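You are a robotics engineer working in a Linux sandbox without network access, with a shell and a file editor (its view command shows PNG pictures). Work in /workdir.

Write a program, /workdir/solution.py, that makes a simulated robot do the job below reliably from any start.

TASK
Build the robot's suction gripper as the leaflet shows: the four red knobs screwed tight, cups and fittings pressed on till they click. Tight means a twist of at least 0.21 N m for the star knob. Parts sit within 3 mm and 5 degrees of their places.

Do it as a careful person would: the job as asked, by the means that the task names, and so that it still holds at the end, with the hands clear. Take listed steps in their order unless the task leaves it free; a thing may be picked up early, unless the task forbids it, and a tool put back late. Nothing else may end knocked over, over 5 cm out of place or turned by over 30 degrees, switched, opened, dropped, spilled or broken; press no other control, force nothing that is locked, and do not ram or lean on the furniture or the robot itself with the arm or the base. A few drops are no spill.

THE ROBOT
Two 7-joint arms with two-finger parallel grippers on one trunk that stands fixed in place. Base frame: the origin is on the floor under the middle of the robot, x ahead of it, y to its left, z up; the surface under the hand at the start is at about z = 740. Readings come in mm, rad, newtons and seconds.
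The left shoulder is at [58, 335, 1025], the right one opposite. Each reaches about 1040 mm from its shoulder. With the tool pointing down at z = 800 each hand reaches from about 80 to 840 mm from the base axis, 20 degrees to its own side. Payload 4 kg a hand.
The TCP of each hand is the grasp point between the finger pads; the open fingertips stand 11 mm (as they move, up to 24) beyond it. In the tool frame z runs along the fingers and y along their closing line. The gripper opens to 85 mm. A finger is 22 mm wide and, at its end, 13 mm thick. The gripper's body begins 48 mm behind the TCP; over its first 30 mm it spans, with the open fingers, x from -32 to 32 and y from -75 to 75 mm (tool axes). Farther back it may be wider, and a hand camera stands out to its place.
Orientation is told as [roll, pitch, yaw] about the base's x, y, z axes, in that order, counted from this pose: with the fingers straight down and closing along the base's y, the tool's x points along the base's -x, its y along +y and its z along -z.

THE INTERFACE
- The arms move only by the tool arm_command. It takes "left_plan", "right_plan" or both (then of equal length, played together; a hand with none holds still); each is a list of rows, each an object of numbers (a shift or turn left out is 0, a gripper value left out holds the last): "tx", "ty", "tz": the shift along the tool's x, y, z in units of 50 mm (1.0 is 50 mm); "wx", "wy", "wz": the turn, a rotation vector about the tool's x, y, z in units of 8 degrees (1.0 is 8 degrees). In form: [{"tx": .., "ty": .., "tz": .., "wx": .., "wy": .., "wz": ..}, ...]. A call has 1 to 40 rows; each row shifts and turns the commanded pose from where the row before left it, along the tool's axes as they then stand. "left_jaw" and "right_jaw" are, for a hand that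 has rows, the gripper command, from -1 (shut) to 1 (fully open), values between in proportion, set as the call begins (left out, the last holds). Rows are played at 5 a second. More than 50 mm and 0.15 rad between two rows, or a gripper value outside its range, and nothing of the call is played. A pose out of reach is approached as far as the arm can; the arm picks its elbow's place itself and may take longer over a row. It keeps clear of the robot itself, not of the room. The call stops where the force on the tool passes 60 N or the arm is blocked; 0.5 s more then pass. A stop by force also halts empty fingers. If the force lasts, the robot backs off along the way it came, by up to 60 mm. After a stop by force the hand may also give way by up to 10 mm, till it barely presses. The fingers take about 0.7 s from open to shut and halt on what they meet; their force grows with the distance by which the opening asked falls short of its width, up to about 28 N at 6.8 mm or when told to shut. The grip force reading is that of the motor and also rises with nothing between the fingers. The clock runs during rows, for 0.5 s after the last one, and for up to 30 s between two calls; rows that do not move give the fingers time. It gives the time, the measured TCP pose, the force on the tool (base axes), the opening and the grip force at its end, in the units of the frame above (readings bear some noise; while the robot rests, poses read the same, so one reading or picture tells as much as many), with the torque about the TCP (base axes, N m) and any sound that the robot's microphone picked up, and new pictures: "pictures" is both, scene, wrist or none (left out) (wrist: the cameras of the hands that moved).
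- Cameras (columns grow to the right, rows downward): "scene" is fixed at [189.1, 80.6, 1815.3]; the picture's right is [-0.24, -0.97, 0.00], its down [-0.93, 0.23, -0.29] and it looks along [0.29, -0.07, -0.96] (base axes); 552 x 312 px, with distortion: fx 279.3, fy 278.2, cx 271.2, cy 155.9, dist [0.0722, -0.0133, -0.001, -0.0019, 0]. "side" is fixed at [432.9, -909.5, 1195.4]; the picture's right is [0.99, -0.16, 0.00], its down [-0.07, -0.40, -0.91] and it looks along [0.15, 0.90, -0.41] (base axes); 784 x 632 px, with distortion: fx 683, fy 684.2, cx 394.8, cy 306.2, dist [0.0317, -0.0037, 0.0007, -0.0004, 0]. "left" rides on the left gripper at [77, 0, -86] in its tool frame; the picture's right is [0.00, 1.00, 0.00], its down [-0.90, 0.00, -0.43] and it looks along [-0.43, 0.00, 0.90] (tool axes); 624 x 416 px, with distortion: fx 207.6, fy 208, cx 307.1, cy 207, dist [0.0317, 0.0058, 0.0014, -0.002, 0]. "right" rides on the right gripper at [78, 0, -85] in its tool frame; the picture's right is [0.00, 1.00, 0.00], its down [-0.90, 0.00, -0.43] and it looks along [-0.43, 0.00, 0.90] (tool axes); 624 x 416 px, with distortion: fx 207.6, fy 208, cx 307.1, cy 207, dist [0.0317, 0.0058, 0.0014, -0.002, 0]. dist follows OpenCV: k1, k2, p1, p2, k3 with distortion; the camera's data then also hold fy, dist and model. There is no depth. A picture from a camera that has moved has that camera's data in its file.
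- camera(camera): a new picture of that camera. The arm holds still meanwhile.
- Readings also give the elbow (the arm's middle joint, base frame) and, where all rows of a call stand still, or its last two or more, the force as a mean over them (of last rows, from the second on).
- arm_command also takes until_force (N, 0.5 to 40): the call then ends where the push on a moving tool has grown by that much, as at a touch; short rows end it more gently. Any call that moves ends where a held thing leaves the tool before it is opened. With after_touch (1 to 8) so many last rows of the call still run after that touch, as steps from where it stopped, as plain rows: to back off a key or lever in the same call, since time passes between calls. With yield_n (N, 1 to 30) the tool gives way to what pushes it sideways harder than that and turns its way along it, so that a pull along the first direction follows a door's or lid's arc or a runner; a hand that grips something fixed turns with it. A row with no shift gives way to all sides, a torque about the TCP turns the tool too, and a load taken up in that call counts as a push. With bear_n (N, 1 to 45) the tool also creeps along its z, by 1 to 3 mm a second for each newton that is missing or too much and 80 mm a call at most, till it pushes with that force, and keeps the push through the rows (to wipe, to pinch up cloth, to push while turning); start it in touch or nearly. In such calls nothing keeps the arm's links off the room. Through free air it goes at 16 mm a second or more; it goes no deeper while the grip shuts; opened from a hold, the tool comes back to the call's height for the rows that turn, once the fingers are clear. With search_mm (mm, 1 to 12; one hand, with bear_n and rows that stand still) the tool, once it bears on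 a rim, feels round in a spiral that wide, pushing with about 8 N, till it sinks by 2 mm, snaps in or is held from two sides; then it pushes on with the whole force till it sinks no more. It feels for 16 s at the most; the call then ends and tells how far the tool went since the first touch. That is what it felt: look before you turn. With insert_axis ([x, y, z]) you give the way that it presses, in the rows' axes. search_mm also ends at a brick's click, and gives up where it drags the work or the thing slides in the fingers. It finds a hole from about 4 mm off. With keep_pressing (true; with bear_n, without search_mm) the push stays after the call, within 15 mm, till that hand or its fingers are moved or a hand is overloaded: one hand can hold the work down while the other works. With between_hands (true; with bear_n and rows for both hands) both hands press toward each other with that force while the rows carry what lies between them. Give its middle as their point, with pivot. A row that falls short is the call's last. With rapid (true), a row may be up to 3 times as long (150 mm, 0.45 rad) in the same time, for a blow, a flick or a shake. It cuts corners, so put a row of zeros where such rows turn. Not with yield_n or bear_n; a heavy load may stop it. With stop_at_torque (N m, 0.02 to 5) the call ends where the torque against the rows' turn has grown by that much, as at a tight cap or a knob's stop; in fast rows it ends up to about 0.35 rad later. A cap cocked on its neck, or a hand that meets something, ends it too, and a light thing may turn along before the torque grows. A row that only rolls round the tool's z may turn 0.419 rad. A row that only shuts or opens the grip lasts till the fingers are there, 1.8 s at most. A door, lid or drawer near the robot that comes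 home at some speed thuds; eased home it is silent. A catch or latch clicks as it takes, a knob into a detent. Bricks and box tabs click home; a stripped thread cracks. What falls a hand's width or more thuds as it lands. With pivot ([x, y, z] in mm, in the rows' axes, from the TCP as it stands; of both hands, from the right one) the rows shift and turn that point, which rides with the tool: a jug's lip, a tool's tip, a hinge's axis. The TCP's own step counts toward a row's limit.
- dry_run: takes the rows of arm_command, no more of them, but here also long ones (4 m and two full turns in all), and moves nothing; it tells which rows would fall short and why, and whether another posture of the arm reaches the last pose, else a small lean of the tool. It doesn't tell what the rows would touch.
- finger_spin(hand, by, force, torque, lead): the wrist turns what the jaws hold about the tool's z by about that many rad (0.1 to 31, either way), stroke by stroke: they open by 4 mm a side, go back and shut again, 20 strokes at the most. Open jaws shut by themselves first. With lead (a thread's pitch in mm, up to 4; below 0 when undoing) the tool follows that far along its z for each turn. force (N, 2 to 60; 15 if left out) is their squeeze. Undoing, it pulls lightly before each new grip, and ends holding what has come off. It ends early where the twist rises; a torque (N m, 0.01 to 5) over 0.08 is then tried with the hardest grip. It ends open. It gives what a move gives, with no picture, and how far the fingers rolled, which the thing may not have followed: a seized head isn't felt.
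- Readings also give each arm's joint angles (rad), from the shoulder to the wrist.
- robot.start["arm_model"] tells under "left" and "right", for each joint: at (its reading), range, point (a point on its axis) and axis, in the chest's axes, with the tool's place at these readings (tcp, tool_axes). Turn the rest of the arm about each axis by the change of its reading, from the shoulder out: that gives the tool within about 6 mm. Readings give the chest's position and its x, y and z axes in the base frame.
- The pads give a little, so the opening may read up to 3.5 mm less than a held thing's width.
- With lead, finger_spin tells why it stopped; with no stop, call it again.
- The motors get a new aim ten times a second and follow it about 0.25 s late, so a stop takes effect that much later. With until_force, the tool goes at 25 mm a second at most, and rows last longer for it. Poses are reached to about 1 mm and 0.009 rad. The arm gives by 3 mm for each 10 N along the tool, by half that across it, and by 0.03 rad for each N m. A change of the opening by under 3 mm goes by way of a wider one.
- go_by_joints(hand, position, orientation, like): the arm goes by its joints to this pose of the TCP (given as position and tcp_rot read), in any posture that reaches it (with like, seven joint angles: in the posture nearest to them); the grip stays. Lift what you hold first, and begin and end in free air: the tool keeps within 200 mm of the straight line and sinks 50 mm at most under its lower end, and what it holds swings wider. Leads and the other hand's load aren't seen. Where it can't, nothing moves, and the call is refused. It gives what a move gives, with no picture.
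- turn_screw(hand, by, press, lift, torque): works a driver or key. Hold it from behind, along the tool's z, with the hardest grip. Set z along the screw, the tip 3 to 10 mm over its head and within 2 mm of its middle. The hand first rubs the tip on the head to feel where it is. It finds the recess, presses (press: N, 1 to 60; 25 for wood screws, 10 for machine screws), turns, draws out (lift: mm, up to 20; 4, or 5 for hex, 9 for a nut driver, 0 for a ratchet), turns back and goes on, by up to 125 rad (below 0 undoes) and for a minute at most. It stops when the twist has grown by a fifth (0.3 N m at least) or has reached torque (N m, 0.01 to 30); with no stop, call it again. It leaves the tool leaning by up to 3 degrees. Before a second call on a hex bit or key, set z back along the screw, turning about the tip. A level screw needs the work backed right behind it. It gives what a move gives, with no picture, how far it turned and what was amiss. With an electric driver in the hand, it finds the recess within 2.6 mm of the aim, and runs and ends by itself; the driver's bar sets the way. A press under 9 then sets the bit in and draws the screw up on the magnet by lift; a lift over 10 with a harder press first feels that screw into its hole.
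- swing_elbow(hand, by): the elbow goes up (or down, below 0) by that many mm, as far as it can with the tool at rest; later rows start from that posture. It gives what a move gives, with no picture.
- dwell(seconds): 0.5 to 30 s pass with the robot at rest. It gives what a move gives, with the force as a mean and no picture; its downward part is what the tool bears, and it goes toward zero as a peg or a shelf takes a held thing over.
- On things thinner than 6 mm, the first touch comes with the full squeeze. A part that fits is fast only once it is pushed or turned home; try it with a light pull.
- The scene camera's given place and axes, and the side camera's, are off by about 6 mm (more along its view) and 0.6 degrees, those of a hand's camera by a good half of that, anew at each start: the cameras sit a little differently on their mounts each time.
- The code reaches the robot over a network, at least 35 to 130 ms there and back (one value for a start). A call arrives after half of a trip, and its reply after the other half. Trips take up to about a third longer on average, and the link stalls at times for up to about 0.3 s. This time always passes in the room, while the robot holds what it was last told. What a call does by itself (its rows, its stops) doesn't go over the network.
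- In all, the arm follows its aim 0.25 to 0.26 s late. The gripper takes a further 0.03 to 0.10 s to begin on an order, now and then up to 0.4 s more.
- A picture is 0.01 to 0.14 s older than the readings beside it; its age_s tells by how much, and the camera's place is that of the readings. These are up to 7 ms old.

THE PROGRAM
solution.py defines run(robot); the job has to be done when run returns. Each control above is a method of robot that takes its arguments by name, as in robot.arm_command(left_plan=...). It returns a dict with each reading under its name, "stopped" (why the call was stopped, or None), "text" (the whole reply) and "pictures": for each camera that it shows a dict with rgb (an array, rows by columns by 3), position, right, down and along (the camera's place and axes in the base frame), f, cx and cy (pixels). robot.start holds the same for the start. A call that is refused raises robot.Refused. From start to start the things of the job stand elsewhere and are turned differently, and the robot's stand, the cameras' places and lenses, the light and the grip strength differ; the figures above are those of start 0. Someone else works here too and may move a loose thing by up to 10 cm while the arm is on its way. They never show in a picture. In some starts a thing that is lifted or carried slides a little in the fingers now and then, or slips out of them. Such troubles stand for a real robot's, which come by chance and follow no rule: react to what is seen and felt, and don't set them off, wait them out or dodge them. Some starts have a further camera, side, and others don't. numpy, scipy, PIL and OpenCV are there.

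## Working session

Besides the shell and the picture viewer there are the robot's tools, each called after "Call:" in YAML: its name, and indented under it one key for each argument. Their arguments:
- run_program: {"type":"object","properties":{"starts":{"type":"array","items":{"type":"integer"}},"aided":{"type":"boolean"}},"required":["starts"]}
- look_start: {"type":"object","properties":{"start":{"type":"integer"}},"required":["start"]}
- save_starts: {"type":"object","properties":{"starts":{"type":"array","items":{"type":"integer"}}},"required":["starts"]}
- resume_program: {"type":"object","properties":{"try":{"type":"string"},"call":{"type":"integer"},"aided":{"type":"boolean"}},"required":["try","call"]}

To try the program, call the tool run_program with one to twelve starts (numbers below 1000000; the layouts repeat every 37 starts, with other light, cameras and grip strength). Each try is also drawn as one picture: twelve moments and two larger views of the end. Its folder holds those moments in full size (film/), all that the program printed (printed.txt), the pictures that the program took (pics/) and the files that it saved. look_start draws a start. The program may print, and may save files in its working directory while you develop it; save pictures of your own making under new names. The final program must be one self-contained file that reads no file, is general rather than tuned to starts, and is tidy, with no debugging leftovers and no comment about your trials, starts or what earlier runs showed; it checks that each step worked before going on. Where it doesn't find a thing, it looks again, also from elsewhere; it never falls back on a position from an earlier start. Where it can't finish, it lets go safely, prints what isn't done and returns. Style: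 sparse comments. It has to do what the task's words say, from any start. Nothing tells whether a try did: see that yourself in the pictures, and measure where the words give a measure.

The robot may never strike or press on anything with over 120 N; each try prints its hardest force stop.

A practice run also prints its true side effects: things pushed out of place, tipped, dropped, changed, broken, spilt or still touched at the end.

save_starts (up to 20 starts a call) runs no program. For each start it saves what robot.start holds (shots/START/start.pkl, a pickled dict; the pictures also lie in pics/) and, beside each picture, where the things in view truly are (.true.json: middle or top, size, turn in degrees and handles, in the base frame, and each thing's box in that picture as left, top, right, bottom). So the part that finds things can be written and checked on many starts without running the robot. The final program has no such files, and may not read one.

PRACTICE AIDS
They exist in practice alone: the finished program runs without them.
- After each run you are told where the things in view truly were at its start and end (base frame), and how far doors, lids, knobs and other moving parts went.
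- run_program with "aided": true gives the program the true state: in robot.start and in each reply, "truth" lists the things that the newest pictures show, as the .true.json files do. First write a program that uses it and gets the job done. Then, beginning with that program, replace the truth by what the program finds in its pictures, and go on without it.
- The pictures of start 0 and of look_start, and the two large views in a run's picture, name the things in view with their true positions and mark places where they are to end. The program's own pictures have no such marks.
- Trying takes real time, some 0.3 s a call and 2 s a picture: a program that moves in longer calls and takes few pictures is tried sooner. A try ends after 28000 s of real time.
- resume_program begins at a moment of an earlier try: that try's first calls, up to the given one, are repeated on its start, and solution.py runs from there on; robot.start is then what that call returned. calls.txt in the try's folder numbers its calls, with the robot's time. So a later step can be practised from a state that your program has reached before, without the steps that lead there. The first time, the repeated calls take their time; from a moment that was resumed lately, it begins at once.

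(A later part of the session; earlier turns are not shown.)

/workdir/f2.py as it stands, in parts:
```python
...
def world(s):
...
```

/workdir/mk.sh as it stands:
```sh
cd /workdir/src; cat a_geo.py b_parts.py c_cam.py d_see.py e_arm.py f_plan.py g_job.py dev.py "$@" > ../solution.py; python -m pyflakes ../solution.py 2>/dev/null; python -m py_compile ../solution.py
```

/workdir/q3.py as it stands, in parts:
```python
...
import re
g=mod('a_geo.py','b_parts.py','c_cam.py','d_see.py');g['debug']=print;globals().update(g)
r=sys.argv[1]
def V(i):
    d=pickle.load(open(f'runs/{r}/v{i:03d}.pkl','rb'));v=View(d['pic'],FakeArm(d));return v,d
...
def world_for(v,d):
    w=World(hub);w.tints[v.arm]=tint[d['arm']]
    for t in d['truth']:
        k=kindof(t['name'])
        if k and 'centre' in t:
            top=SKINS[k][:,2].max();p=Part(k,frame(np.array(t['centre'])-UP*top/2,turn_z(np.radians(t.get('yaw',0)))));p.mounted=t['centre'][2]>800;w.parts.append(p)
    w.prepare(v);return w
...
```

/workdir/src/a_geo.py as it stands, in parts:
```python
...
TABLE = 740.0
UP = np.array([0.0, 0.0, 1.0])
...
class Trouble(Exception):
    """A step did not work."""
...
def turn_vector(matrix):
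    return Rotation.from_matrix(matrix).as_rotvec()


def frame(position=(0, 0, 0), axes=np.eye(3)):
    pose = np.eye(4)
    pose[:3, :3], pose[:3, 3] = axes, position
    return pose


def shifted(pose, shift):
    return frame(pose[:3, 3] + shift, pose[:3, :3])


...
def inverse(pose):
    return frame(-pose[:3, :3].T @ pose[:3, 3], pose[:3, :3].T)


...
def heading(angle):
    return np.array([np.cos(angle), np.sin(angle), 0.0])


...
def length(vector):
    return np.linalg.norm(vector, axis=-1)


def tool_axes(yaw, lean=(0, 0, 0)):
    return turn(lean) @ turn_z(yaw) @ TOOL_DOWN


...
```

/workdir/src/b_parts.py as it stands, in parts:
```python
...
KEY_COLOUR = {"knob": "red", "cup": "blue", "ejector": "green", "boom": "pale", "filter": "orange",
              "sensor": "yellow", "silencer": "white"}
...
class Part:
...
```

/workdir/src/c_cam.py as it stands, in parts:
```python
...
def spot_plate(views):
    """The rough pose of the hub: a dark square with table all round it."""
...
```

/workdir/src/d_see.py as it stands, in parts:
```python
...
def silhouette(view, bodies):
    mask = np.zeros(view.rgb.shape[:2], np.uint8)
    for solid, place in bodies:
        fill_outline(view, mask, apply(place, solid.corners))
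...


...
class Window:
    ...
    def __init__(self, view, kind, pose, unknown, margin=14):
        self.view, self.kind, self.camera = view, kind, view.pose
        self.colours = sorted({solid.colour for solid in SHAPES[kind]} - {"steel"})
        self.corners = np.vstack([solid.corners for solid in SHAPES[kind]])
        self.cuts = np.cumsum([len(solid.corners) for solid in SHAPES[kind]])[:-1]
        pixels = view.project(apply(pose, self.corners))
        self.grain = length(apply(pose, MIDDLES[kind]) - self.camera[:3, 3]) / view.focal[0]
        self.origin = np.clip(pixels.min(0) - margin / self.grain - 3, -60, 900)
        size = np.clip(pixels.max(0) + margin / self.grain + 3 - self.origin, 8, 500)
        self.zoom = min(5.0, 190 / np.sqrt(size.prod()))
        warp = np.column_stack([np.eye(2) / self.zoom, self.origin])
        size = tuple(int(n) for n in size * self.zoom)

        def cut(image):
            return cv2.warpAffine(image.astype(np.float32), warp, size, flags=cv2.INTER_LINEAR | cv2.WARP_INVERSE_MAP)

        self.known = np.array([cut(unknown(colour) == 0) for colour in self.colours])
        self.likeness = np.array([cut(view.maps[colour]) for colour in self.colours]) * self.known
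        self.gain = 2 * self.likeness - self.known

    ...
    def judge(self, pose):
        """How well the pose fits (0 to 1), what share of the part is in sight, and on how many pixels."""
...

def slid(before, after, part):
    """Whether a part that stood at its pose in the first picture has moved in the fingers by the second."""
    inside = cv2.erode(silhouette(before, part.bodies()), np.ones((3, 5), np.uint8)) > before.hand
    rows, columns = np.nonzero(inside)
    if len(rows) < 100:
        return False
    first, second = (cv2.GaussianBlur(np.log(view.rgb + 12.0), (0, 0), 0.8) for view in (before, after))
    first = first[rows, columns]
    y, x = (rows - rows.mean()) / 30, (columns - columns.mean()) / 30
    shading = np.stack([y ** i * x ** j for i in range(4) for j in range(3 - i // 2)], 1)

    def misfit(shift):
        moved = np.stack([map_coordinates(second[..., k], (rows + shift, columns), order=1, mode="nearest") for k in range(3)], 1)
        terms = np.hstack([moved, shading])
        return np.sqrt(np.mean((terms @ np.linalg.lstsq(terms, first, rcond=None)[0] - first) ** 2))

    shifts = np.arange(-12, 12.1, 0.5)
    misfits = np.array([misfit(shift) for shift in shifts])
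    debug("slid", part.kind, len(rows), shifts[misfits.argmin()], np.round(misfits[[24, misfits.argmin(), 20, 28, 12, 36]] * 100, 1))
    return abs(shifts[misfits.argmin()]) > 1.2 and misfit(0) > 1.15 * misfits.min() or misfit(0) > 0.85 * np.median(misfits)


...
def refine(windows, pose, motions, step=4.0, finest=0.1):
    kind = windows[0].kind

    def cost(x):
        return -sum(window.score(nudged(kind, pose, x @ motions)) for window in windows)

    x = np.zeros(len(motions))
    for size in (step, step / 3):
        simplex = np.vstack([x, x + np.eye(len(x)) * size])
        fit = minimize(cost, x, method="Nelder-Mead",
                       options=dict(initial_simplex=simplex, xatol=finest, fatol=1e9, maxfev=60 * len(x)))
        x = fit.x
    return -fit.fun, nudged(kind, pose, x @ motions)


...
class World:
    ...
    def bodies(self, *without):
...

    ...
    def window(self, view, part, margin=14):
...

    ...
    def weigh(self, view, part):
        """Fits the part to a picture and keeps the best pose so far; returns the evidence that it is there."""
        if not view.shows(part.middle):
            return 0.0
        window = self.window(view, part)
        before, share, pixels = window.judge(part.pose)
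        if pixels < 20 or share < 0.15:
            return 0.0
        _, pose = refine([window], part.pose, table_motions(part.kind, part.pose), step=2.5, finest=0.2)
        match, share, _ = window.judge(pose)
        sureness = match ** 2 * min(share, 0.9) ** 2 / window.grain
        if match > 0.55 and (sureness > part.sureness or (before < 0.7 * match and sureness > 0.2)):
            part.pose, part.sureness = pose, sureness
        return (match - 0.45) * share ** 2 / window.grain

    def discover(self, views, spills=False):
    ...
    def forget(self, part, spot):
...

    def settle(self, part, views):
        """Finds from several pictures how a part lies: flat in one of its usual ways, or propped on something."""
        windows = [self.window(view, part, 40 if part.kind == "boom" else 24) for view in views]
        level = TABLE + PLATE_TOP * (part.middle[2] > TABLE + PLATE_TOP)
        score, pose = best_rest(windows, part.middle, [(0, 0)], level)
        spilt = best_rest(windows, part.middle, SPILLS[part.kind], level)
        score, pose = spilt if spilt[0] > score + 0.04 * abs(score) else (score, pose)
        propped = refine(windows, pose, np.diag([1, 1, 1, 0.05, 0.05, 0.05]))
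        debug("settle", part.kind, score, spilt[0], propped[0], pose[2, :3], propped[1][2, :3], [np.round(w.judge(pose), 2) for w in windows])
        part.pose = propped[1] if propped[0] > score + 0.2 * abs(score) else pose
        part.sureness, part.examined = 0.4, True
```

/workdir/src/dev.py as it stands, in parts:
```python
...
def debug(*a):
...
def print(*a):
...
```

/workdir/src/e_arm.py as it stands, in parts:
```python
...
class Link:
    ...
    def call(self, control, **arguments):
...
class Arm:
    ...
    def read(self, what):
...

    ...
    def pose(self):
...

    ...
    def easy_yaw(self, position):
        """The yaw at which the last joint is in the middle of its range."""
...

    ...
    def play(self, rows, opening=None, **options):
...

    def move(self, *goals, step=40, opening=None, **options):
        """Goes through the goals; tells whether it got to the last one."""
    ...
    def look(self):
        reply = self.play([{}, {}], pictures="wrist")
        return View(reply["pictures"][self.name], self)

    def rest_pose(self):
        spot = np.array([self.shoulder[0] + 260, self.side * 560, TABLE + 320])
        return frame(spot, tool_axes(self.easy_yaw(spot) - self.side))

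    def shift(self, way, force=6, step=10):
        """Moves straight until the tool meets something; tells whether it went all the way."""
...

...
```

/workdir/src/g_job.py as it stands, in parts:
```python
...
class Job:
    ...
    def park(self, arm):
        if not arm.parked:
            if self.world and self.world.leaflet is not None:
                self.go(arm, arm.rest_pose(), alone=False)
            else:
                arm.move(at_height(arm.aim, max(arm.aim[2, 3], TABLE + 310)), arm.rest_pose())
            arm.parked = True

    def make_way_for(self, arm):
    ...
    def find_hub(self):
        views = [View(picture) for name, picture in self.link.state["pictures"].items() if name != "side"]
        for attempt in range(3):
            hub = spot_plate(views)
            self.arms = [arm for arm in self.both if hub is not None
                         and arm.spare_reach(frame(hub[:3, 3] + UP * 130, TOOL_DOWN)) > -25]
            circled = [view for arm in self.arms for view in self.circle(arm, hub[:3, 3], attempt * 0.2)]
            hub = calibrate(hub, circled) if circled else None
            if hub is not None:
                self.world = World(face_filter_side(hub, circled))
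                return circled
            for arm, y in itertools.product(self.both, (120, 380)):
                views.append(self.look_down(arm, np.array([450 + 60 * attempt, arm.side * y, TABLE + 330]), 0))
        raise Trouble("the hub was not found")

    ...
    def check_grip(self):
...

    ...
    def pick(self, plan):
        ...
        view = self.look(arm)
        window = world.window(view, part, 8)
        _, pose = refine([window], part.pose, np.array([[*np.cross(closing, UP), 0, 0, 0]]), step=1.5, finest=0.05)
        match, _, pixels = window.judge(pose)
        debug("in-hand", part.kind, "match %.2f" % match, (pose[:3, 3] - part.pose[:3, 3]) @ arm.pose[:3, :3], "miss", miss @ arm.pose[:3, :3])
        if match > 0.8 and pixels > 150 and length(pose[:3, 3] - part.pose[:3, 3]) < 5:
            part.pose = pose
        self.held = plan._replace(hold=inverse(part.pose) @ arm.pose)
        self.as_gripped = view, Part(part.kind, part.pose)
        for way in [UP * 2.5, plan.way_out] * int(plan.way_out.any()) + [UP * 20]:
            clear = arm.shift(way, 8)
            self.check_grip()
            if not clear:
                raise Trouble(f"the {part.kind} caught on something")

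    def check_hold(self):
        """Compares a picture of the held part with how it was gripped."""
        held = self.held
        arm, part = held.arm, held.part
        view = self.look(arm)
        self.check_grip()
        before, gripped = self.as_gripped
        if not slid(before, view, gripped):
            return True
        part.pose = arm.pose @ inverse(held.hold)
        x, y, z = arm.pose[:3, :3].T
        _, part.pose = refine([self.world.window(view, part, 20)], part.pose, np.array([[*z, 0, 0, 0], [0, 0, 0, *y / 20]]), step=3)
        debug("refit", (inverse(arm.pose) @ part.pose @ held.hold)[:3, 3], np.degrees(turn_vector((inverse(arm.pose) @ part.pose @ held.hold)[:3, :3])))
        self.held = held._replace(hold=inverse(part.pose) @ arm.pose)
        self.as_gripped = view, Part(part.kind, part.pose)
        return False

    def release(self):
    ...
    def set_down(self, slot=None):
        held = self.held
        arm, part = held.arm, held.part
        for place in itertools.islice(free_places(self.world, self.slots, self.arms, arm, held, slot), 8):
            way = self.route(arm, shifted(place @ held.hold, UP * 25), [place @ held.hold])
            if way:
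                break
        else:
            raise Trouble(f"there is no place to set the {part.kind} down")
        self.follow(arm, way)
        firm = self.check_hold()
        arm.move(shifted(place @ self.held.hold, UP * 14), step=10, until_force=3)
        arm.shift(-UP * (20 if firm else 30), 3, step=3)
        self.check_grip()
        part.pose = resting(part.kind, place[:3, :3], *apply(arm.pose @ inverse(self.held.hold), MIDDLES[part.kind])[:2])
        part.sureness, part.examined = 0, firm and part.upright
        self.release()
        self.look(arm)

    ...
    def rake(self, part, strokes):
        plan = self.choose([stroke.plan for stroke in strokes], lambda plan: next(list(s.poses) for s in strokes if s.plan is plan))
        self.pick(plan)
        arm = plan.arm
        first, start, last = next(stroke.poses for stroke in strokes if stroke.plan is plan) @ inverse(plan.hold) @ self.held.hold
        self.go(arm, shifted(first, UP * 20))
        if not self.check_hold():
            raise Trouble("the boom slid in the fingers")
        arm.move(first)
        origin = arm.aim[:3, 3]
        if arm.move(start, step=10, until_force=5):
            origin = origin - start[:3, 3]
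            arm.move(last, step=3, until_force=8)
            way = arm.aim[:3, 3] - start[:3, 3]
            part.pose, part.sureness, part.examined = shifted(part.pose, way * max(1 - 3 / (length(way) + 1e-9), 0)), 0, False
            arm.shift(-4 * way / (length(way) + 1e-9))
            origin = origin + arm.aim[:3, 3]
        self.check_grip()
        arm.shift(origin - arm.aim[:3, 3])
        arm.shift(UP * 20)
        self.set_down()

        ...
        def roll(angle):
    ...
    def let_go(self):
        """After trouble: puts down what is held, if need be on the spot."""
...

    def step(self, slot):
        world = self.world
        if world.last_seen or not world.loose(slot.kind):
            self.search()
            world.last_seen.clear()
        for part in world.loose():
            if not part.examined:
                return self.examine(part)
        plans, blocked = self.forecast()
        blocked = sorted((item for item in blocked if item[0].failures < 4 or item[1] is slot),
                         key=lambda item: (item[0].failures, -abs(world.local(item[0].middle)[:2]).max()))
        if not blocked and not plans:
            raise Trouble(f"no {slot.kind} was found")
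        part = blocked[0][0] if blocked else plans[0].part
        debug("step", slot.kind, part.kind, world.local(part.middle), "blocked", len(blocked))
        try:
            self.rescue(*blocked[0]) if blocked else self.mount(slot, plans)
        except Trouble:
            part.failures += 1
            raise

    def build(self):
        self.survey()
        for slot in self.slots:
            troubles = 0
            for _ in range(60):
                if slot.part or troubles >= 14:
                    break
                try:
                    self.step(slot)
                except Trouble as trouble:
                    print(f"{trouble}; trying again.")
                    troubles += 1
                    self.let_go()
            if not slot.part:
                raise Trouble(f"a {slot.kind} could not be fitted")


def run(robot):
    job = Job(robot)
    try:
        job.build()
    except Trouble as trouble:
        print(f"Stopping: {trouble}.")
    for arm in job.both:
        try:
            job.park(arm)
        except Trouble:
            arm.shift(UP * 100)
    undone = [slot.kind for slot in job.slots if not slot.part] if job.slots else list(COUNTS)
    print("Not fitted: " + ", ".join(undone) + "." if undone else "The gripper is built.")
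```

View /workdir/v/a.png

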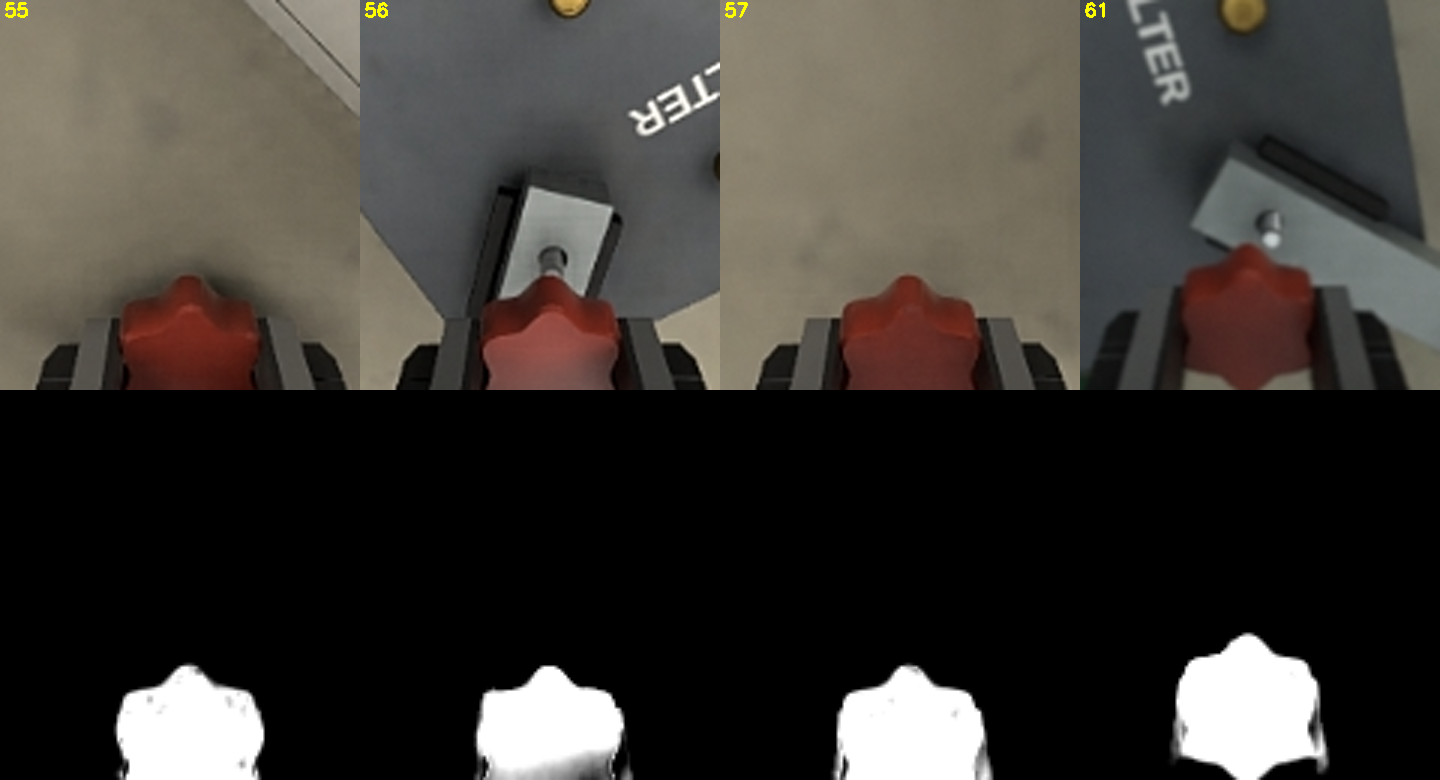

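```bash
cd /workdir; python - <<'E'
import re
def sub(f,a,b,n=1):
    s=open('src/'+f).read();assert s.count(a)>=1,(f,a);open('src/'+f,'w').write(s.replace(a,b) if n==0 else s.replace(a,b,n))
# bounded refinement
sub('d_see.py',"self.view, self.kind, self.camera = view, kind, view.pose","self.view, self.kind, self.camera, self.margin = view, kind, view.pose, margin")
sub('d_see.py',"""    def cost(x):
        return -sum(window.score""","""    def cost(x):
        if abs(x).max() > windows[0].margin:
            return 1e9
        return -sum(window.score""")
sub('d_see.py',"fatol=1e9","fatol=1e10")
sub('d_see.py',"""        match, share, _ = window.judge(pose)
        sureness = match ** 2 * min(share, 0.9) ** 2 / window.grain
        if match > 0.55 and (sureness > part.sureness or (before < 0.7 * match and sureness > 0.2)):
            part.pose, part.sureness = pose, sureness
        return (match - 0.45) * share ** 2 / window.grain
""","""        match, fitted_share, _ = window.judge(pose)
        if match > 0.55 and fitted_share > share / 2:
            share, sureness = fitted_share, match ** 2 * min(fitted_share, 0.9) ** 2 / window.grain
            if sureness > part.sureness or (before < 0.7 * match and sureness > 0.2):
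                part.pose, part.sureness = pose, sureness
        elif fitted_share <= share / 2:
            match = before
        return (match - 0.45) * share ** 2 / window.grain
""")
sub('d_see.py',"""        part.sureness, part.examined = 0.4, True
""","""        part.sureness, part.examined = 0.4, True
        if max(match * (share > 0.15) for match, share, _ in (window.judge(part.pose) for window in windows)) < 0.5:
            self.forget(part, part.middle)
""")
sub('d_see.py',"""    inside = cv2.erode(silhouette(before, part.bodies()), np.ones((3, 5), np.uint8)) > before.hand
    rows, columns = np.nonzero(inside)
    if len(rows) < 100:
        return False
""","""    outline = silhouette(before, part.bodies())
    rows, columns = np.nonzero(cv2.erode(outline, np.ones((3, 5), np.uint8)) > before.hand)
    if len(rows) < 100:
        return False
    if part.kind in ("knob", "cup"):  # too plain to be matched: only their far rim tells
        rim = (np.roll(outline, -8, 0) > np.roll(outline, 8, 0)) & (before.hand == 0)
        change = (after.maps[KEY_COLOUR[part.kind]] - before.maps[KEY_COLOUR[part.kind]])[rim]
        debug("slid", part.kind, change.mean() * 16)
        return abs(change.mean()) * 16 > 1.5
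""")
# arm
sub('e_arm.py',"""        reply = self.play([{}, {}], pictures="wrist")
""","""        reply = self.play([{}, {}], pictures="wrist")
        self.aim = self.pose
""")
sub('e_arm.py',"""        spot = np.array([self.shoulder[0] + 260, self.side * 560, TABLE + 320])
        return frame(spot, tool_axes(self.easy_yaw(spot) - self.side))
""","""        spot = np.array([*self.shoulder[:2], TABLE + 350]) + heading(self.side * 0.75) * 440
        return frame(spot, tool_axes(self.easy_yaw(spot) - self.side))

    def unwind(self):
        \"\"\"At the rest pose, brings joints that have wandered far back to a plain posture.\"\"\"
        joints = self.read("joint angles")
        if abs(joints[[0, 2, 4]]).max() > 1.6 or joints[[1, 5]].min() < 0:
            self.link.call("go_by_joints", hand=self.name, position=self.read("position").tolist(),
                           orientation=self.read("tcp_rot").tolist(), like=[self.side * 0.75, 0.4, 0, 1.4, 0, 1.4, self.side])
            self.aim = self.pose
""")
sub('g_job.py',"""            arm.parked = True
""","""            arm.unwind()
            arm.parked = True
""")
sub('g_job.py',"""        for attempt in range(3):
            hub = spot_plate(views)
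""","""        for arm in self.both:
            self.park(arm)
        for attempt in range(3):
            hub = spot_plate(views)
""")
sub('g_job.py',"""        arm, part = held.arm, held.part
        view = self.look(arm)
        self.check_grip()
        before, gripped = self.as_gripped
        if not slid(before, view, gripped):
            return True
        part.pose = arm.pose @ inverse(held.hold)
        x, y, z = arm.pose[:3, :3].T
        _, part.pose = refine([self.world.window(view, part, 20)], part.pose, np.array([[*z, 0, 0, 0], [0, 0, 0, *y / 20]]), step=3)
        debug("refit", (inverse(arm.pose) @ part.pose @ held.hold)[:3, 3], np.degrees(turn_vector((inverse(arm.pose) @ part.pose @ held.hold)[:3, :3])))
        self.held = held._replace(hold=inverse(part.pose) @ arm.pose)
        self.as_gripped = view, Part(part.kind, part.pose)
        return False
""","""        view = self.look(held.arm)
        self.check_grip()
        return not slid(*self.as_gripped, view)
""")
sub('d_see.py',"def slid(before, after, part):","def slid(part, before, after):")
sub('g_job.py',"self.as_gripped = view, Part(part.kind, part.pose)","self.as_gripped = Part(part.kind, part.pose), view")
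sub('g_job.py',"""        if not self.check_hold():
            raise Trouble(f"the {part.kind} slid in the fingers")""","""        if not self.check_hold() and part.failures % 3 < 2:
            raise Trouble(f"the {part.kind} slid in the fingers")""")
sub('g_job.py',"""        arm.move(shifted(place @ self.held.hold, UP * 14), step=10, until_force=3)
        arm.shift(-UP * (20 if firm else 30), 3, step=3)
""","""        if arm.move(shifted(place @ held.hold, UP * 12), step=5, until_force=3):
            arm.shift(-UP * 20, 3, step=3)
""")
sub('g_job.py',"""                    self.let_go()
""","""                    self.let_go()
                    self.rest(troubles % 2 == 0)
""")
sub('g_job.py',"""    def step(self, slot):""","""    def rest(self, wanted=True):
        for arm in self.both * wanted:
            try:
                self.park(arm)
            except Trouble:
                arm.shift(-60 * arm.aim[:3, 2])
                arm.shift(UP * 60)

    def step(self, slot):""")
sub('g_job.py',"""    for arm in job.both:
        try:
            job.park(arm)
        except Trouble:
            arm.shift(UP * 100)
""","""    job.rest()
""")
E
cat > src/t_stop.py <<'E'
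_mount = Job.mount
def _mount2(self, slot, plans):
    raise SystemError('stop at first mount')
Job.mount = _mount2
E
cat >> q3.py <<'E'
E
cat > q4.py <<'E'
exec(open('q3.py').read().split('for k,a,b in pairs')[0])
for k,a,b in pairs:
    if k not in('knob','cup'):continue
    v,d=V(a);u,e=V(b);w=world_for(v,d);x=world_for(u,e)
    p=min([p for p in w.parts if p.kind==k],key=lambda p:length(p.middle-v.tool[:3,3]))
    g['debug']=lambda *a:print(k,'%.2f'%a[-1],end='; ');slid(p,v,u)
E
python q4.py 018_start20; sh mk.sh t_stop.py; python f2.py 2>&1 | head -0; cat f2.py | head -40
```

```text
knob 1.65; knob -0.43; knob -0.38; knob -0.71; knob -0.61; knob -0.67; knob -0.44; knob -0.06; knob -0.01; knob 0.28; knob 0.25; knob -0.27; knob -0.06; knob 0.12; knob 0.19; knob 0.48; knob 0.49; knob -0.16; knob -0.18; knob -0.04; knob -0.28; knob -0.59; knob -0.55; knob -1.93; knob 0.86; cup -1.34; cup -1.60; cup -0.85; cup -0.93; cup -0.47; cup -0.68; from tl import *
globals().update(mod('a_geo.py','b_parts.py','c_cam.py','d_see.py','e_arm.py','f_plan.py'))
np.set_printoptions(suppress=True,precision=1,linewidth=200)
y,l=yaw_and_lean(tool_axes(2.2,[.5,.7,0]));assert abs(y-2.2)<1e-6 and abs(l[1]-.7)<1e-6
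class L: pass
def world(s):
    st=load(s);lk=L();lk.state=st;arms=[Arm(lk,n) for n in('left','right')]
    h=HUB[s];w=World(frame((h[0],h[1],740),turn_z(h[2])))
    for t in truth(s):
        k=[k for k in COUNTS if k in t['name']]
        if k: w.parts.append(Part(k[0],resting(k[0],turn_z(np.radians(t['yaw'])),*t['centre'][:2])))
    V=[View(p) for n,p in st['pictures'].items() if n=='scene']
    for v in V:
        v.maps=colour_maps(v.rgb,table_tint(V,w.hub));v.hand=np.zeros(v.rgb.shape[:2])
    w.find_leaflet(V)
    if w.leaflet is None: w.leaflet=w.hub@frame((max(230,max(w.local(p.middle)[0] for p in w.parts)+45),0,0))
    return w,arms
if __name__=='__main__':
  for s in map(int,sys.argv[1:]):
    w,arms=world(s);slots=leaflet_steps(w.hub);t0=time.time()
    print(s,end=' ')
    waiting=list(w.parts);built=[(so,w.hub) for so in HUB_TOP+HUB_FOOT]+w.leaflet_bodies();out=[];bl=[]
    for sl in slots:
        opts=sorted([p for p in waiting if p.kind==sl.kind],key=lambda p:length(p.middle-sl.pose[:3,3]))
        for p in opts:
            pl=direct_plans(p,sl,arms,built+[b for q in waiting if q is not p for b in q.bodies()])
            if pl: out.append('%s%.0f'%(pl[0].arm.name[0],pl[0].cost));break
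        else:
            if not opts: out.append('?');continue
            p=opts[0];bl.append(p);out.append('X')
        waiting.remove(p);built+=sl.bodies()
    print(out.count('X'))
    for p in bl:
        t0=time.time();P=loose_plans(p,arms,w.bodies(p));tag=''
        if P and P[0].cost<4 : print('    ',p.kind,'easy');continue
        if P:
            q=P[0];T=grip_pose(p,q.hold,q.skew)
            tag='cost %.1f %s lean %.0f skew %.1f w%d spare %.0f out %s'%(q.cost,q.arm.name[0],np.degrees(lean_of(T)),q.skew,q.width,q.arm.spare_reach(T),q.way_out[:2].round())
        else: tag='NONE free:%d'%len(loose_plans(p,arms,w.bodies(*w.parts)))
        t1=time.time()
```

```bash
cd /workdir; python - <<'E'
def sub(f,a,b,n=1):
    s=open('src/'+f).read();assert s.count(a)>=1,(f,a);open('src/'+f,'w').write(s.replace(a,b) if n==0 else s.replace(a,b,n))
sub('d_see.py',"""        rim = (np.roll(outline, -8, 0) > np.roll(outline, 8, 0)) & (before.hand == 0)
        change = (after.maps[KEY_COLOUR[part.kind]] - before.maps[KEY_COLOUR[part.kind]])[rim]
        debug("slid", part.kind, change.mean() * 16)
        return abs(change.mean()) * 16 > 1.5
""","""        rim = np.roll(outline, -7, 0) > np.roll(outline, 7, 0)
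        rim &= abs(np.arange(rim.shape[1]) - columns.mean()) < 1.3 * columns.std()
        change = (after.maps[KEY_COLOUR[part.kind]] - before.maps[KEY_COLOUR[part.kind]])[rim]
        debug("slid", part.kind, change.mean() * 14)
        return abs(change.mean()) * 14 > 2
""")
E
python q4.py 018_start20; python sv.py 018_start20 6 2 240,120,380,270 33 34 127 128 136 138; sh mk.sh t_stop.py
```

```text
knob 1.59; knob -0.58; knob -0.40; knob -0.58; knob -0.52; knob -0.61; knob -0.41; knob -0.15; knob -0.01; knob 0.04; knob -0.00; knob -0.27; knob -0.05; knob 0.01; knob 0.14; knob 0.30; knob 0.32; knob -0.27; knob -0.17; knob 0.05; knob -0.26; knob -0.39; knob -0.58; knob -0.47; knob 0.54; cup -0.87; cup -1.10; cup -0.58; cup -0.58; cup -0.42; cup -0.57; 
```

View /workdir/v/a.png

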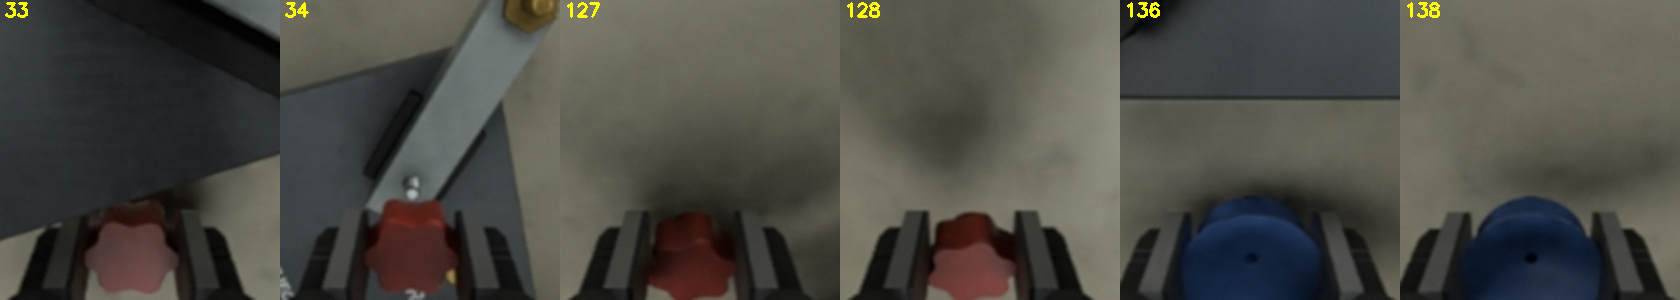

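Call:
run_program:
  starts: [2,11,17,22,35,33]
  aided: true

```text
start 2: the program ran to its end; ended at 334 s after 189 calls; force stops 0; side effects: none; picture: runs/019_start2/film.png
truly, at the start (base frame, mm): gripper boom middle [428.0, 82.0, 755.0], turned -131.0 degrees; gripper boom middle [720.0, 273.0, 755.0], turned 84.0 degrees; gripper boom middle [576.0, 269.0, 755.0], turned -112.0 degrees; gripper boom middle [733.0, 17.0, 755.0], turned 55.0 degrees; star knob middle [641.0, -162.0, 750.0], turned 114.0 degrees; bellows cup middle [737.0, -470.0, 755.0], turned 42.0 degrees; star knob middle [445.0, -29.0, 750.0], turned -90.0 degrees; bellows cup middle [615.0, -484.0, 755.0], turned 158.0 degrees; star knob middle [641.0, 30.0, 750.0], turned 20.0 degrees; bellows cup middle [650.0, -374.0, 755.0], turned 136.0 degrees; star knob middle [455.0, -101.0, 750.0], turned -23.0 degrees; bellows cup middle [742.0, -234.0, 755.0], turned 90.0 degrees; vacuum filter middle [737.0, -355.0, 761.0], turned 98.0 degrees; vacuum ejector middle [465.0, -248.0, 760.0], turned 70.0 degrees; exhaust silencer middle [695.0, -281.0, 759.0], turned -25.0 degrees; panel sensor middle [592.0, -430.0, 763.0], turned -171.0 degrees
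truly, at the end (base frame, mm): gripper boom middle [474.0, -476.0, 755.0], turned -150.0 degrees; gripper boom middle [720.0, 273.0, 755.0], turned 84.0 degrees; gripper boom middle [576.0, 269.0, 755.0], turned -112.0 degrees; gripper boom middle [733.0, 17.0, 755.0], turned 55.0 degrees; star knob middle [548.0, -352.0, 750.0], turned 120.0 degrees; bellows cup middle [737.0, -470.0, 755.0], turned 42.0 degrees; star knob middle [400.0, 175.0, 750.0], turned -59.0 degrees; bellows cup middle [615.0, -484.0, 755.0], turned 158.0 degrees; star knob middle [573.0, 150.0, 750.0], turned 16.0 degrees; bellows cup middle [650.0, -374.0, 755.0], turned 136.0 degrees; star knob middle [400.0, -275.0, 750.0], turned 45.0 degrees; bellows cup middle [742.0, -234.0, 755.0], turned 90.0 degrees; vacuum filter middle [737.0, -355.0, 761.0], turned 98.0 degrees; vacuum ejector middle [450.0, -324.0, 760.0], turned 45.0 degrees; exhaust silencer middle [695.0, -281.0, 759.0], turned -25.0 degrees; panel sensor middle [592.0, -430.0, 763.0], turned -171.0 degrees
Traceback (most recent call last):
  File "solution.py", line 1787, in run
    _run(robot)
    ~~~~^^^^^^^
  File "solution.py", line 1721, in run
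    job.build()
    ~~~~~~~~~^^
  File "solution.py", line 1708, in build
    self.step(slot)
    ~~~~~~~~~^^^^^^
  File "solution.py", line 1695, in step
    self.rescue(*blocked[0]) if blocked else self.mount(slot, plans)
                                             ~~~~~~~~~~^^^^^^^^^^^^^
  File "solution.py", line 1795, in _mount2
    raise SystemError('stop at first mount')
SystemError: stop at first mount

real 421 sim 334 cpu 46

start 11: the program ran to its end; ended at 475 s after 228 calls; force stops 0; side effects: none; picture: runs/019_start11/film.png
truly, at the start (base frame, mm): gripper boom middle [351.0, 307.0, 755.0], turned -49.0 degrees; gripper boom middle [660.0, 61.0, 755.0], turned -124.0 degrees; gripper boom middle [375.0, 10.0, 755.0], turned -91.0 degrees; gripper boom middle [482.0, 377.0, 755.0], turned 97.0 degrees; star knob middle [495.0, 51.0, 750.0], turned 27.0 degrees; bellows cup middle [636.0, -450.0, 755.0], turned 24.0 degrees; star knob middle [582.0, 188.0, 750.0], turned -41.0 degrees; bellows cup middle [691.0, -82.0, 755.0], turned -4.0 degrees; star knob middle [472.0, 191.0, 750.0], turned -180.0 degrees; bellows cup middle [565.0, -236.0, 755.0], turned 89.0 degrees; star knob middle [411.0, -115.0, 750.0], turned 67.0 degrees; bellows cup middle [439.0, -42.0, 755.0], turned -100.0 degrees; vacuum filter middle [459.0, -452.0, 761.0], turned 20.0 degrees; vacuum ejector middle [398.0, -529.0, 760.0], turned -145.0 degrees; exhaust silencer middle [512.0, -550.0, 759.0], turned -78.0 degrees; panel sensor middle [346.0, -191.0, 763.0], turned -77.0 degrees
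truly, at the end (base frame, mm): gripper boom middle [351.0, 307.0, 755.0], turned -49.0 degrees; gripper boom middle [660.0, 61.0, 755.0], turned -124.0 degrees; gripper boom middle [647.0, 302.0, 755.0], turned -45.0 degrees; gripper boom middle [472.0, 378.0, 755.0], turned 135.0 degrees; star knob middle [495.0, 51.0, 750.0], turned 27.0 degrees; bellows cup middle [636.0, -450.0, 755.0], turned 24.0 degrees; star knob middle [582.0, 188.0, 750.0], turned -41.0 degrees; bellows cup middle [691.0, -82.0, 755.0], turned -4.0 degrees; star knob middle [472.0, 191.0, 750.0], turned -180.0 degrees; bellows cup middle [565.0, -236.0, 755.0], turned 89.0 degrees; star knob middle [352.0, -275.0, 750.0], turned 150.0 degrees; bellows cup middle [388.0, -52.0, 755.0], turned -103.0 degrees; vacuum filter middle [459.0, -452.0, 761.0], turned 20.0 degrees; vacuum ejector middle [398.0, -529.0, 760.0], turned -145.0 degrees; exhaust silencer middle [512.0, -550.0, 759.0], turned -78.0 degrees; panel sensor middle [346.0, -191.0, 763.0], turned -77.0 degrees
Traceback (most recent call last):
  File "solution.py", line 1787, in run
    _run(robot)
    ~~~~^^^^^^^
  File "solution.py", line 1721, in run
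    job.build()
    ~~~~~~~~~^^
  File "solution.py", line 1708, in build
    self.step(slot)
    ~~~~~~~~~^^^^^^
  File "solution.py", line 1695, in step
    self.rescue(*blocked[0]) if blocked else self.mount(slot, plans)
                                             ~~~~~~~~~~^^^^^^^^^^^^^
  File "solution.py", line 1795, in _mount2
    raise SystemError('stop at first mount')
SystemError: stop at first mount

real 584 sim 475 cpu 83

start 17: the program ran to its end; ended at 536 s after 278 calls; force stops 0; side effects: none; picture: runs/019_start17/film.png
truly, at the start (base frame, mm): gripper boom middle [613.0, 317.0, 755.0], turned -47.0 degrees; gripper boom middle [736.0, 326.0, 755.0], turned 3.0 degrees; gripper boom middle [751.0, 460.0, 755.0], turned -79.0 degrees; gripper boom middle [482.0, 323.0, 755.0], turned -168.0 degrees; star knob middle [816.0, 129.0, 750.0], turned 19.0 degrees; bellows cup middle [531.0, -10.0, 755.0], turned 0.0 degrees; star knob middle [483.0, 51.0, 750.0], turned 82.0 degrees; bellows cup middle [682.0, 93.0, 755.0], turned 101.0 degrees; star knob middle [782.0, 58.0, 750.0], turned 75.0 degrees; bellows cup middle [595.0, -276.0, 755.0], turned -143.0 degrees; star knob middle [586.0, 218.0, 750.0], turned 119.0 degrees; bellows cup middle [580.0, -145.0, 755.0], turned -120.0 degrees; vacuum filter middle [485.0, -178.0, 761.0], turned 147.0 degrees; vacuum ejector middle [705.0, -270.0, 760.0], turned 143.0 degrees; exhaust silencer middle [472.0, -263.0, 759.0], turned 156.0 degrees; panel sensor middle [803.0, -220.0, 763.0], turned 99.0 degrees
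truly, at the end (base frame, mm): gripper boom middle [621.0, 449.0, 755.0], turned 45.0 degrees; gripper boom middle [736.0, 326.0, 755.0], turned 3.0 degrees; gripper boom middle [751.0, 460.0, 755.0], turned -79.0 degrees; gripper boom middle [498.0, 324.0, 755.0], turned 120.0 degrees; star knob middle [774.0, 252.0, 750.0], turned 30.0 degrees; bellows cup middle [777.0, -124.0, 755.0], turned 30.0 degrees; star knob middle [483.0, 51.0, 750.0], turned 82.0 degrees; bellows cup middle [823.0, 177.0, 755.0], turned 79.0 degrees; star knob middle [701.0, -174.0, 750.0], turned 59.0 degrees; bellows cup middle [595.0, -276.0, 755.0], turned -143.0 degrees; star knob middle [586.0, 218.0, 750.0], turned 119.0 degrees; bellows cup middle [580.0, -145.0, 755.0], turned -120.0 degrees; vacuum filter middle [485.0, -178.0, 761.0], turned 147.0 degrees; vacuum ejector middle [705.0, -270.0, 760.0], turned 143.0 degrees; exhaust silencer middle [472.0, -263.0, 759.0], turned 156.0 degrees; panel sensor middle [803.0, -220.0, 763.0], turned 99.0 degrees
the boom slid in the fingers; trying again.
the boom slid in the fingers; trying again.
the boom slid in the fingers; trying again.
Traceback (most recent call last):
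  File "solution.py", line 1787, in run
    _run(robot)
    ~~~~^^^^^^^
  File "solution.py", line 1721, in run
    job.build()
    ~~~~~~~~~^^
  File "solution.py", line 1708, in build
    self.step(slot)
    ~~~~~~~~~^^^^^^
  File "solution.py", line 1695, in step
    self.rescue(*blocked[0]) if blocked else self.mount(slot, plans)
                                             ~~~~~~~~~~^^^^^^^^^^^^^
  File "solution.py", line 1795, in _mount2
    raise SystemError('stop at first mount')
SystemError: stop at first mount

real 677 sim 536 cpu 77

start 22: the program ran to its end; ended at 2900 s after 1121 calls; force stops 0; side effects: none; picture: runs/019_start22/film.png
truly, at the start (base frame, mm): gripper boom middle [378.0, 66.0, 755.0], turned 133.0 degrees; gripper boom middle [414.0, 222.0, 755.0], turned -115.0 degrees; gripper boom middle [760.0, 300.0, 755.0], turned -147.0 degrees; gripper boom middle [430.0, 479.0, 755.0], turned -128.0 degrees; star knob middle [533.0, 455.0, 750.0], turned 2.0 degrees; bellows cup middle [346.0, -122.0, 755.0], turned -55.0 degrees; star knob middle [591.0, -3.0, 750.0], turned -91.0 degrees; bellows cup middle [727.0, -210.0, 755.0], turned 27.0 degrees; star knob middle [678.0, -27.0, 750.0], turned -91.0 degrees; bellows cup middle [454.0, -84.0, 755.0], turned -91.0 degrees; star knob middle [727.0, 48.0, 750.0], turned 104.0 degrees; bellows cup middle [445.0, -377.0, 755.0], turned 65.0 degrees; vacuum filter middle [723.0, -73.0, 761.0], turned -87.0 degrees; vacuum ejector middle [447.0, -272.0, 760.0], turned -146.0 degrees; exhaust silencer middle [591.0, -150.0, 759.0], turned -91.0 degrees; panel sensor middle [683.0, -344.0, 763.0], turned 105.0 degrees
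truly, at the end (base frame, mm): gripper boom middle [573.0, 276.0, 755.0], turned 150.0 degrees; gripper boom middle [414.0, 222.0, 755.0], turned -115.0 degrees; gripper boom middle [760.0, 300.0, 755.0], turned -147.0 degrees; gripper boom middle [430.0, 479.0, 755.0], turned -128.0 degrees; star knob middle [533.0, 455.0, 750.0], turned 2.0 degrees; bellows cup middle [346.0, -122.0, 755.0], turned -55.0 degrees; star knob middle [591.0, -3.0, 750.0], turned -91.0 degrees; bellows cup middle [727.0, -210.0, 755.0], turned 27.0 degrees; star knob middle [678.0, -27.0, 750.0], turned -91.0 degrees; bellows cup middle [553.0, -248.0, 755.0], turned -106.0 degrees; star knob middle [724.0, 103.0, 750.0], turned 105.0 degrees; bellows cup middle [445.0, -377.0, 755.0], turned 65.0 degrees; vacuum filter middle [725.0, -100.0, 761.0], turned -94.0 degrees; vacuum ejector middle [447.0, -272.0, 760.0], turned -146.0 degrees; exhaust silencer middle [591.0, -150.0, 759.0], turned -91.0 degrees; panel sensor middle [683.0, -344.0, 763.0], turned 105.0 degrees
Stopping: a boom could not be fitted.
Not fitted: boom, boom, boom, boom, knob, knob, knob, knob, cup, cup, cup, cup, filter, ejector, silencer, sensor.
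real 4354 sim 2900 cpu 1667

start 35: the program ran to its end; ended at 1731 s after 781 calls; force stops 0; side effects: none; picture: runs/019_start35/film.png
truly, at the start (base frame, mm): gripper boom middle [477.0, -18.0, 755.0], turned 18.0 degrees; gripper boom middle [663.0, 267.0, 755.0], turned 19.0 degrees; gripper boom middle [478.0, 311.0, 755.0], turned 83.0 degrees; gripper boom middle [528.0, 127.0, 755.0], turned -14.0 degrees; star knob middle [512.0, 207.0, 750.0], turned -45.0 degrees; bellows cup middle [740.0, -376.0, 755.0], turned 151.0 degrees; star knob middle [422.0, -278.0, 750.0], turned 95.0 degrees; bellows cup middle [672.0, -288.0, 755.0], turned -50.0 degrees; star knob middle [605.0, 53.0, 750.0], turned 45.0 degrees; bellows cup middle [539.0, -288.0, 755.0], turned -139.0 degrees; star knob middle [665.0, 176.0, 750.0], turned 123.0 degrees; bellows cup middle [637.0, -426.0, 755.0], turned 42.0 degrees; vacuum filter middle [655.0, -58.0, 761.0], turned -83.0 degrees; vacuum ejector middle [464.0, -448.0, 760.0], turned -40.0 degrees; exhaust silencer middle [629.0, -189.0, 759.0], turned 13.0 degrees; panel sensor middle [425.0, -341.0, 763.0], turned 6.0 degrees
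truly, at the end (base frame, mm): gripper boom middle [477.0, -18.0, 755.0], turned 18.0 degrees; gripper boom middle [663.0, 267.0, 755.0], turned 19.0 degrees; gripper boom middle [478.0, 311.0, 755.0], turned 83.0 degrees; gripper boom middle [528.0, 127.0, 755.0], turned -14.0 degrees; star knob middle [512.0, 207.0, 750.0], turned -45.0 degrees; bellows cup middle [740.0, -376.0, 755.0], turned 151.0 degrees; star knob middle [422.0, -278.0, 750.0], turned 95.0 degrees; bellows cup middle [672.0, -288.0, 755.0], turned -50.0 degrees; star knob middle [605.0, 53.0, 750.0], turned 45.0 degrees; bellows cup middle [539.0, -288.0, 755.0], turned -139.0 degrees; star knob middle [665.0, 176.0, 750.0], turned 123.0 degrees; bellows cup middle [637.0, -426.0, 755.0], turned 42.0 degrees; vacuum filter middle [655.0, -58.0, 761.0], turned -83.0 degrees; vacuum ejector middle [464.0, -448.0, 760.0], turned -40.0 degrees; exhaust silencer middle [629.0, -189.0, 759.0], turned 13.0 degrees; panel sensor middle [425.0, -341.0, 763.0], turned 6.0 degrees
the cup was not gripped; trying again.
Stopping: a boom could not be fitted.
Not fitted: boom, boom, boom, boom, knob, knob, knob, knob, cup, cup, cup, cup, filter, ejector, silencer, sensor.
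real 2152 sim 1731 cpu 467

start 33: the program ran to its end; ended at 191 s after 88 calls; force stops 0; side effects: none; picture: runs/019_start33/film.png
truly, at the start (base frame, mm): gripper boom middle [669.0, -195.0, 755.0], turned -101.0 degrees; gripper boom middle [823.0, -110.0, 755.0], turned -38.0 degrees; gripper boom middle [803.0, -276.0, 755.0], turned -146.0 degrees; gripper boom middle [998.0, -343.0, 755.0], turned 129.0 degrees; star knob middle [658.0, -374.0, 750.0], turned 107.0 degrees; bellows cup middle [487.0, -680.0, 755.0], turned 23.0 degrees; star knob middle [657.0, -570.0, 750.0], turned 142.0 degrees; bellows cup middle [476.0, -358.0, 755.0], turned 101.0 degrees; star knob middle [423.0, -648.0, 750.0], turned 88.0 degrees; bellows cup middle [541.0, -749.0, 755.0], turned 101.0 degrees; star knob middle [557.0, -338.0, 750.0], turned -63.0 degrees; bellows cup middle [496.0, -803.0, 755.0], turned -137.0 degrees; vacuum filter middle [444.0, -556.0, 761.0], turned -57.0 degrees; vacuum ejector middle [444.0, -760.0, 760.0], turned 87.0 degrees; exhaust silencer middle [353.0, -409.0, 759.0], turned 18.0 degrees; panel sensor middle [331.0, -571.0, 763.0], turned -99.0 degrees
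truly, at the end (base frame, mm): gripper boom middle [669.0, -195.0, 755.0], turned -101.0 degrees; gripper boom middle [823.0, -110.0, 755.0], turned -38.0 degrees; gripper boom middle [803.0, -276.0, 755.0], turned -146.0 degrees; gripper boom middle [920.0, -318.0, 755.0], turned 180.0 degrees; star knob middle [658.0, -374.0, 750.0], turned 107.0 degrees; bellows cup middle [487.0, -680.0, 755.0], turned 23.0 degrees; star knob middle [657.0, -570.0, 750.0], turned 142.0 degrees; bellows cup middle [476.0, -358.0, 755.0], turned 101.0 degrees; star knob middle [423.0, -648.0, 750.0], turned 88.0 degrees; bellows cup middle [541.0, -749.0, 755.0], turned 101.0 degrees; star knob middle [549.0, -229.0, 750.0], turned -75.0 degrees; bellows cup middle [496.0, -803.0, 755.0], turned -137.0 degrees; vacuum filter middle [444.0, -556.0, 761.0], turned -57.0 degrees; vacuum ejector middle [444.0, -760.0, 760.0], turned 87.0 degrees; exhaust silencer middle [353.0, -409.0, 759.0], turned 18.0 degrees; panel sensor middle [331.0, -571.0, 763.0], turned -99.0 degrees
Traceback (most recent call last):
  File "solution.py", line 1787, in run
    _run(robot)
    ~~~~^^^^^^^
  File "solution.py", line 1721, in run
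    job.build()
    ~~~~~~~~~^^
  File "solution.py", line 1708, in build
    self.step(slot)
    ~~~~~~~~~^^^^^^
  File "solution.py", line 1695, in step
    self.rescue(*blocked[0]) if blocked else self.mount(slot, plans)
                                             ~~~~~~~~~~^^^^^^^^^^^^^
  File "solution.py", line 1795, in _mount2
    raise SystemError('stop at first mount')
SystemError: stop at first mount

real 242 sim 191 cpu 43
```

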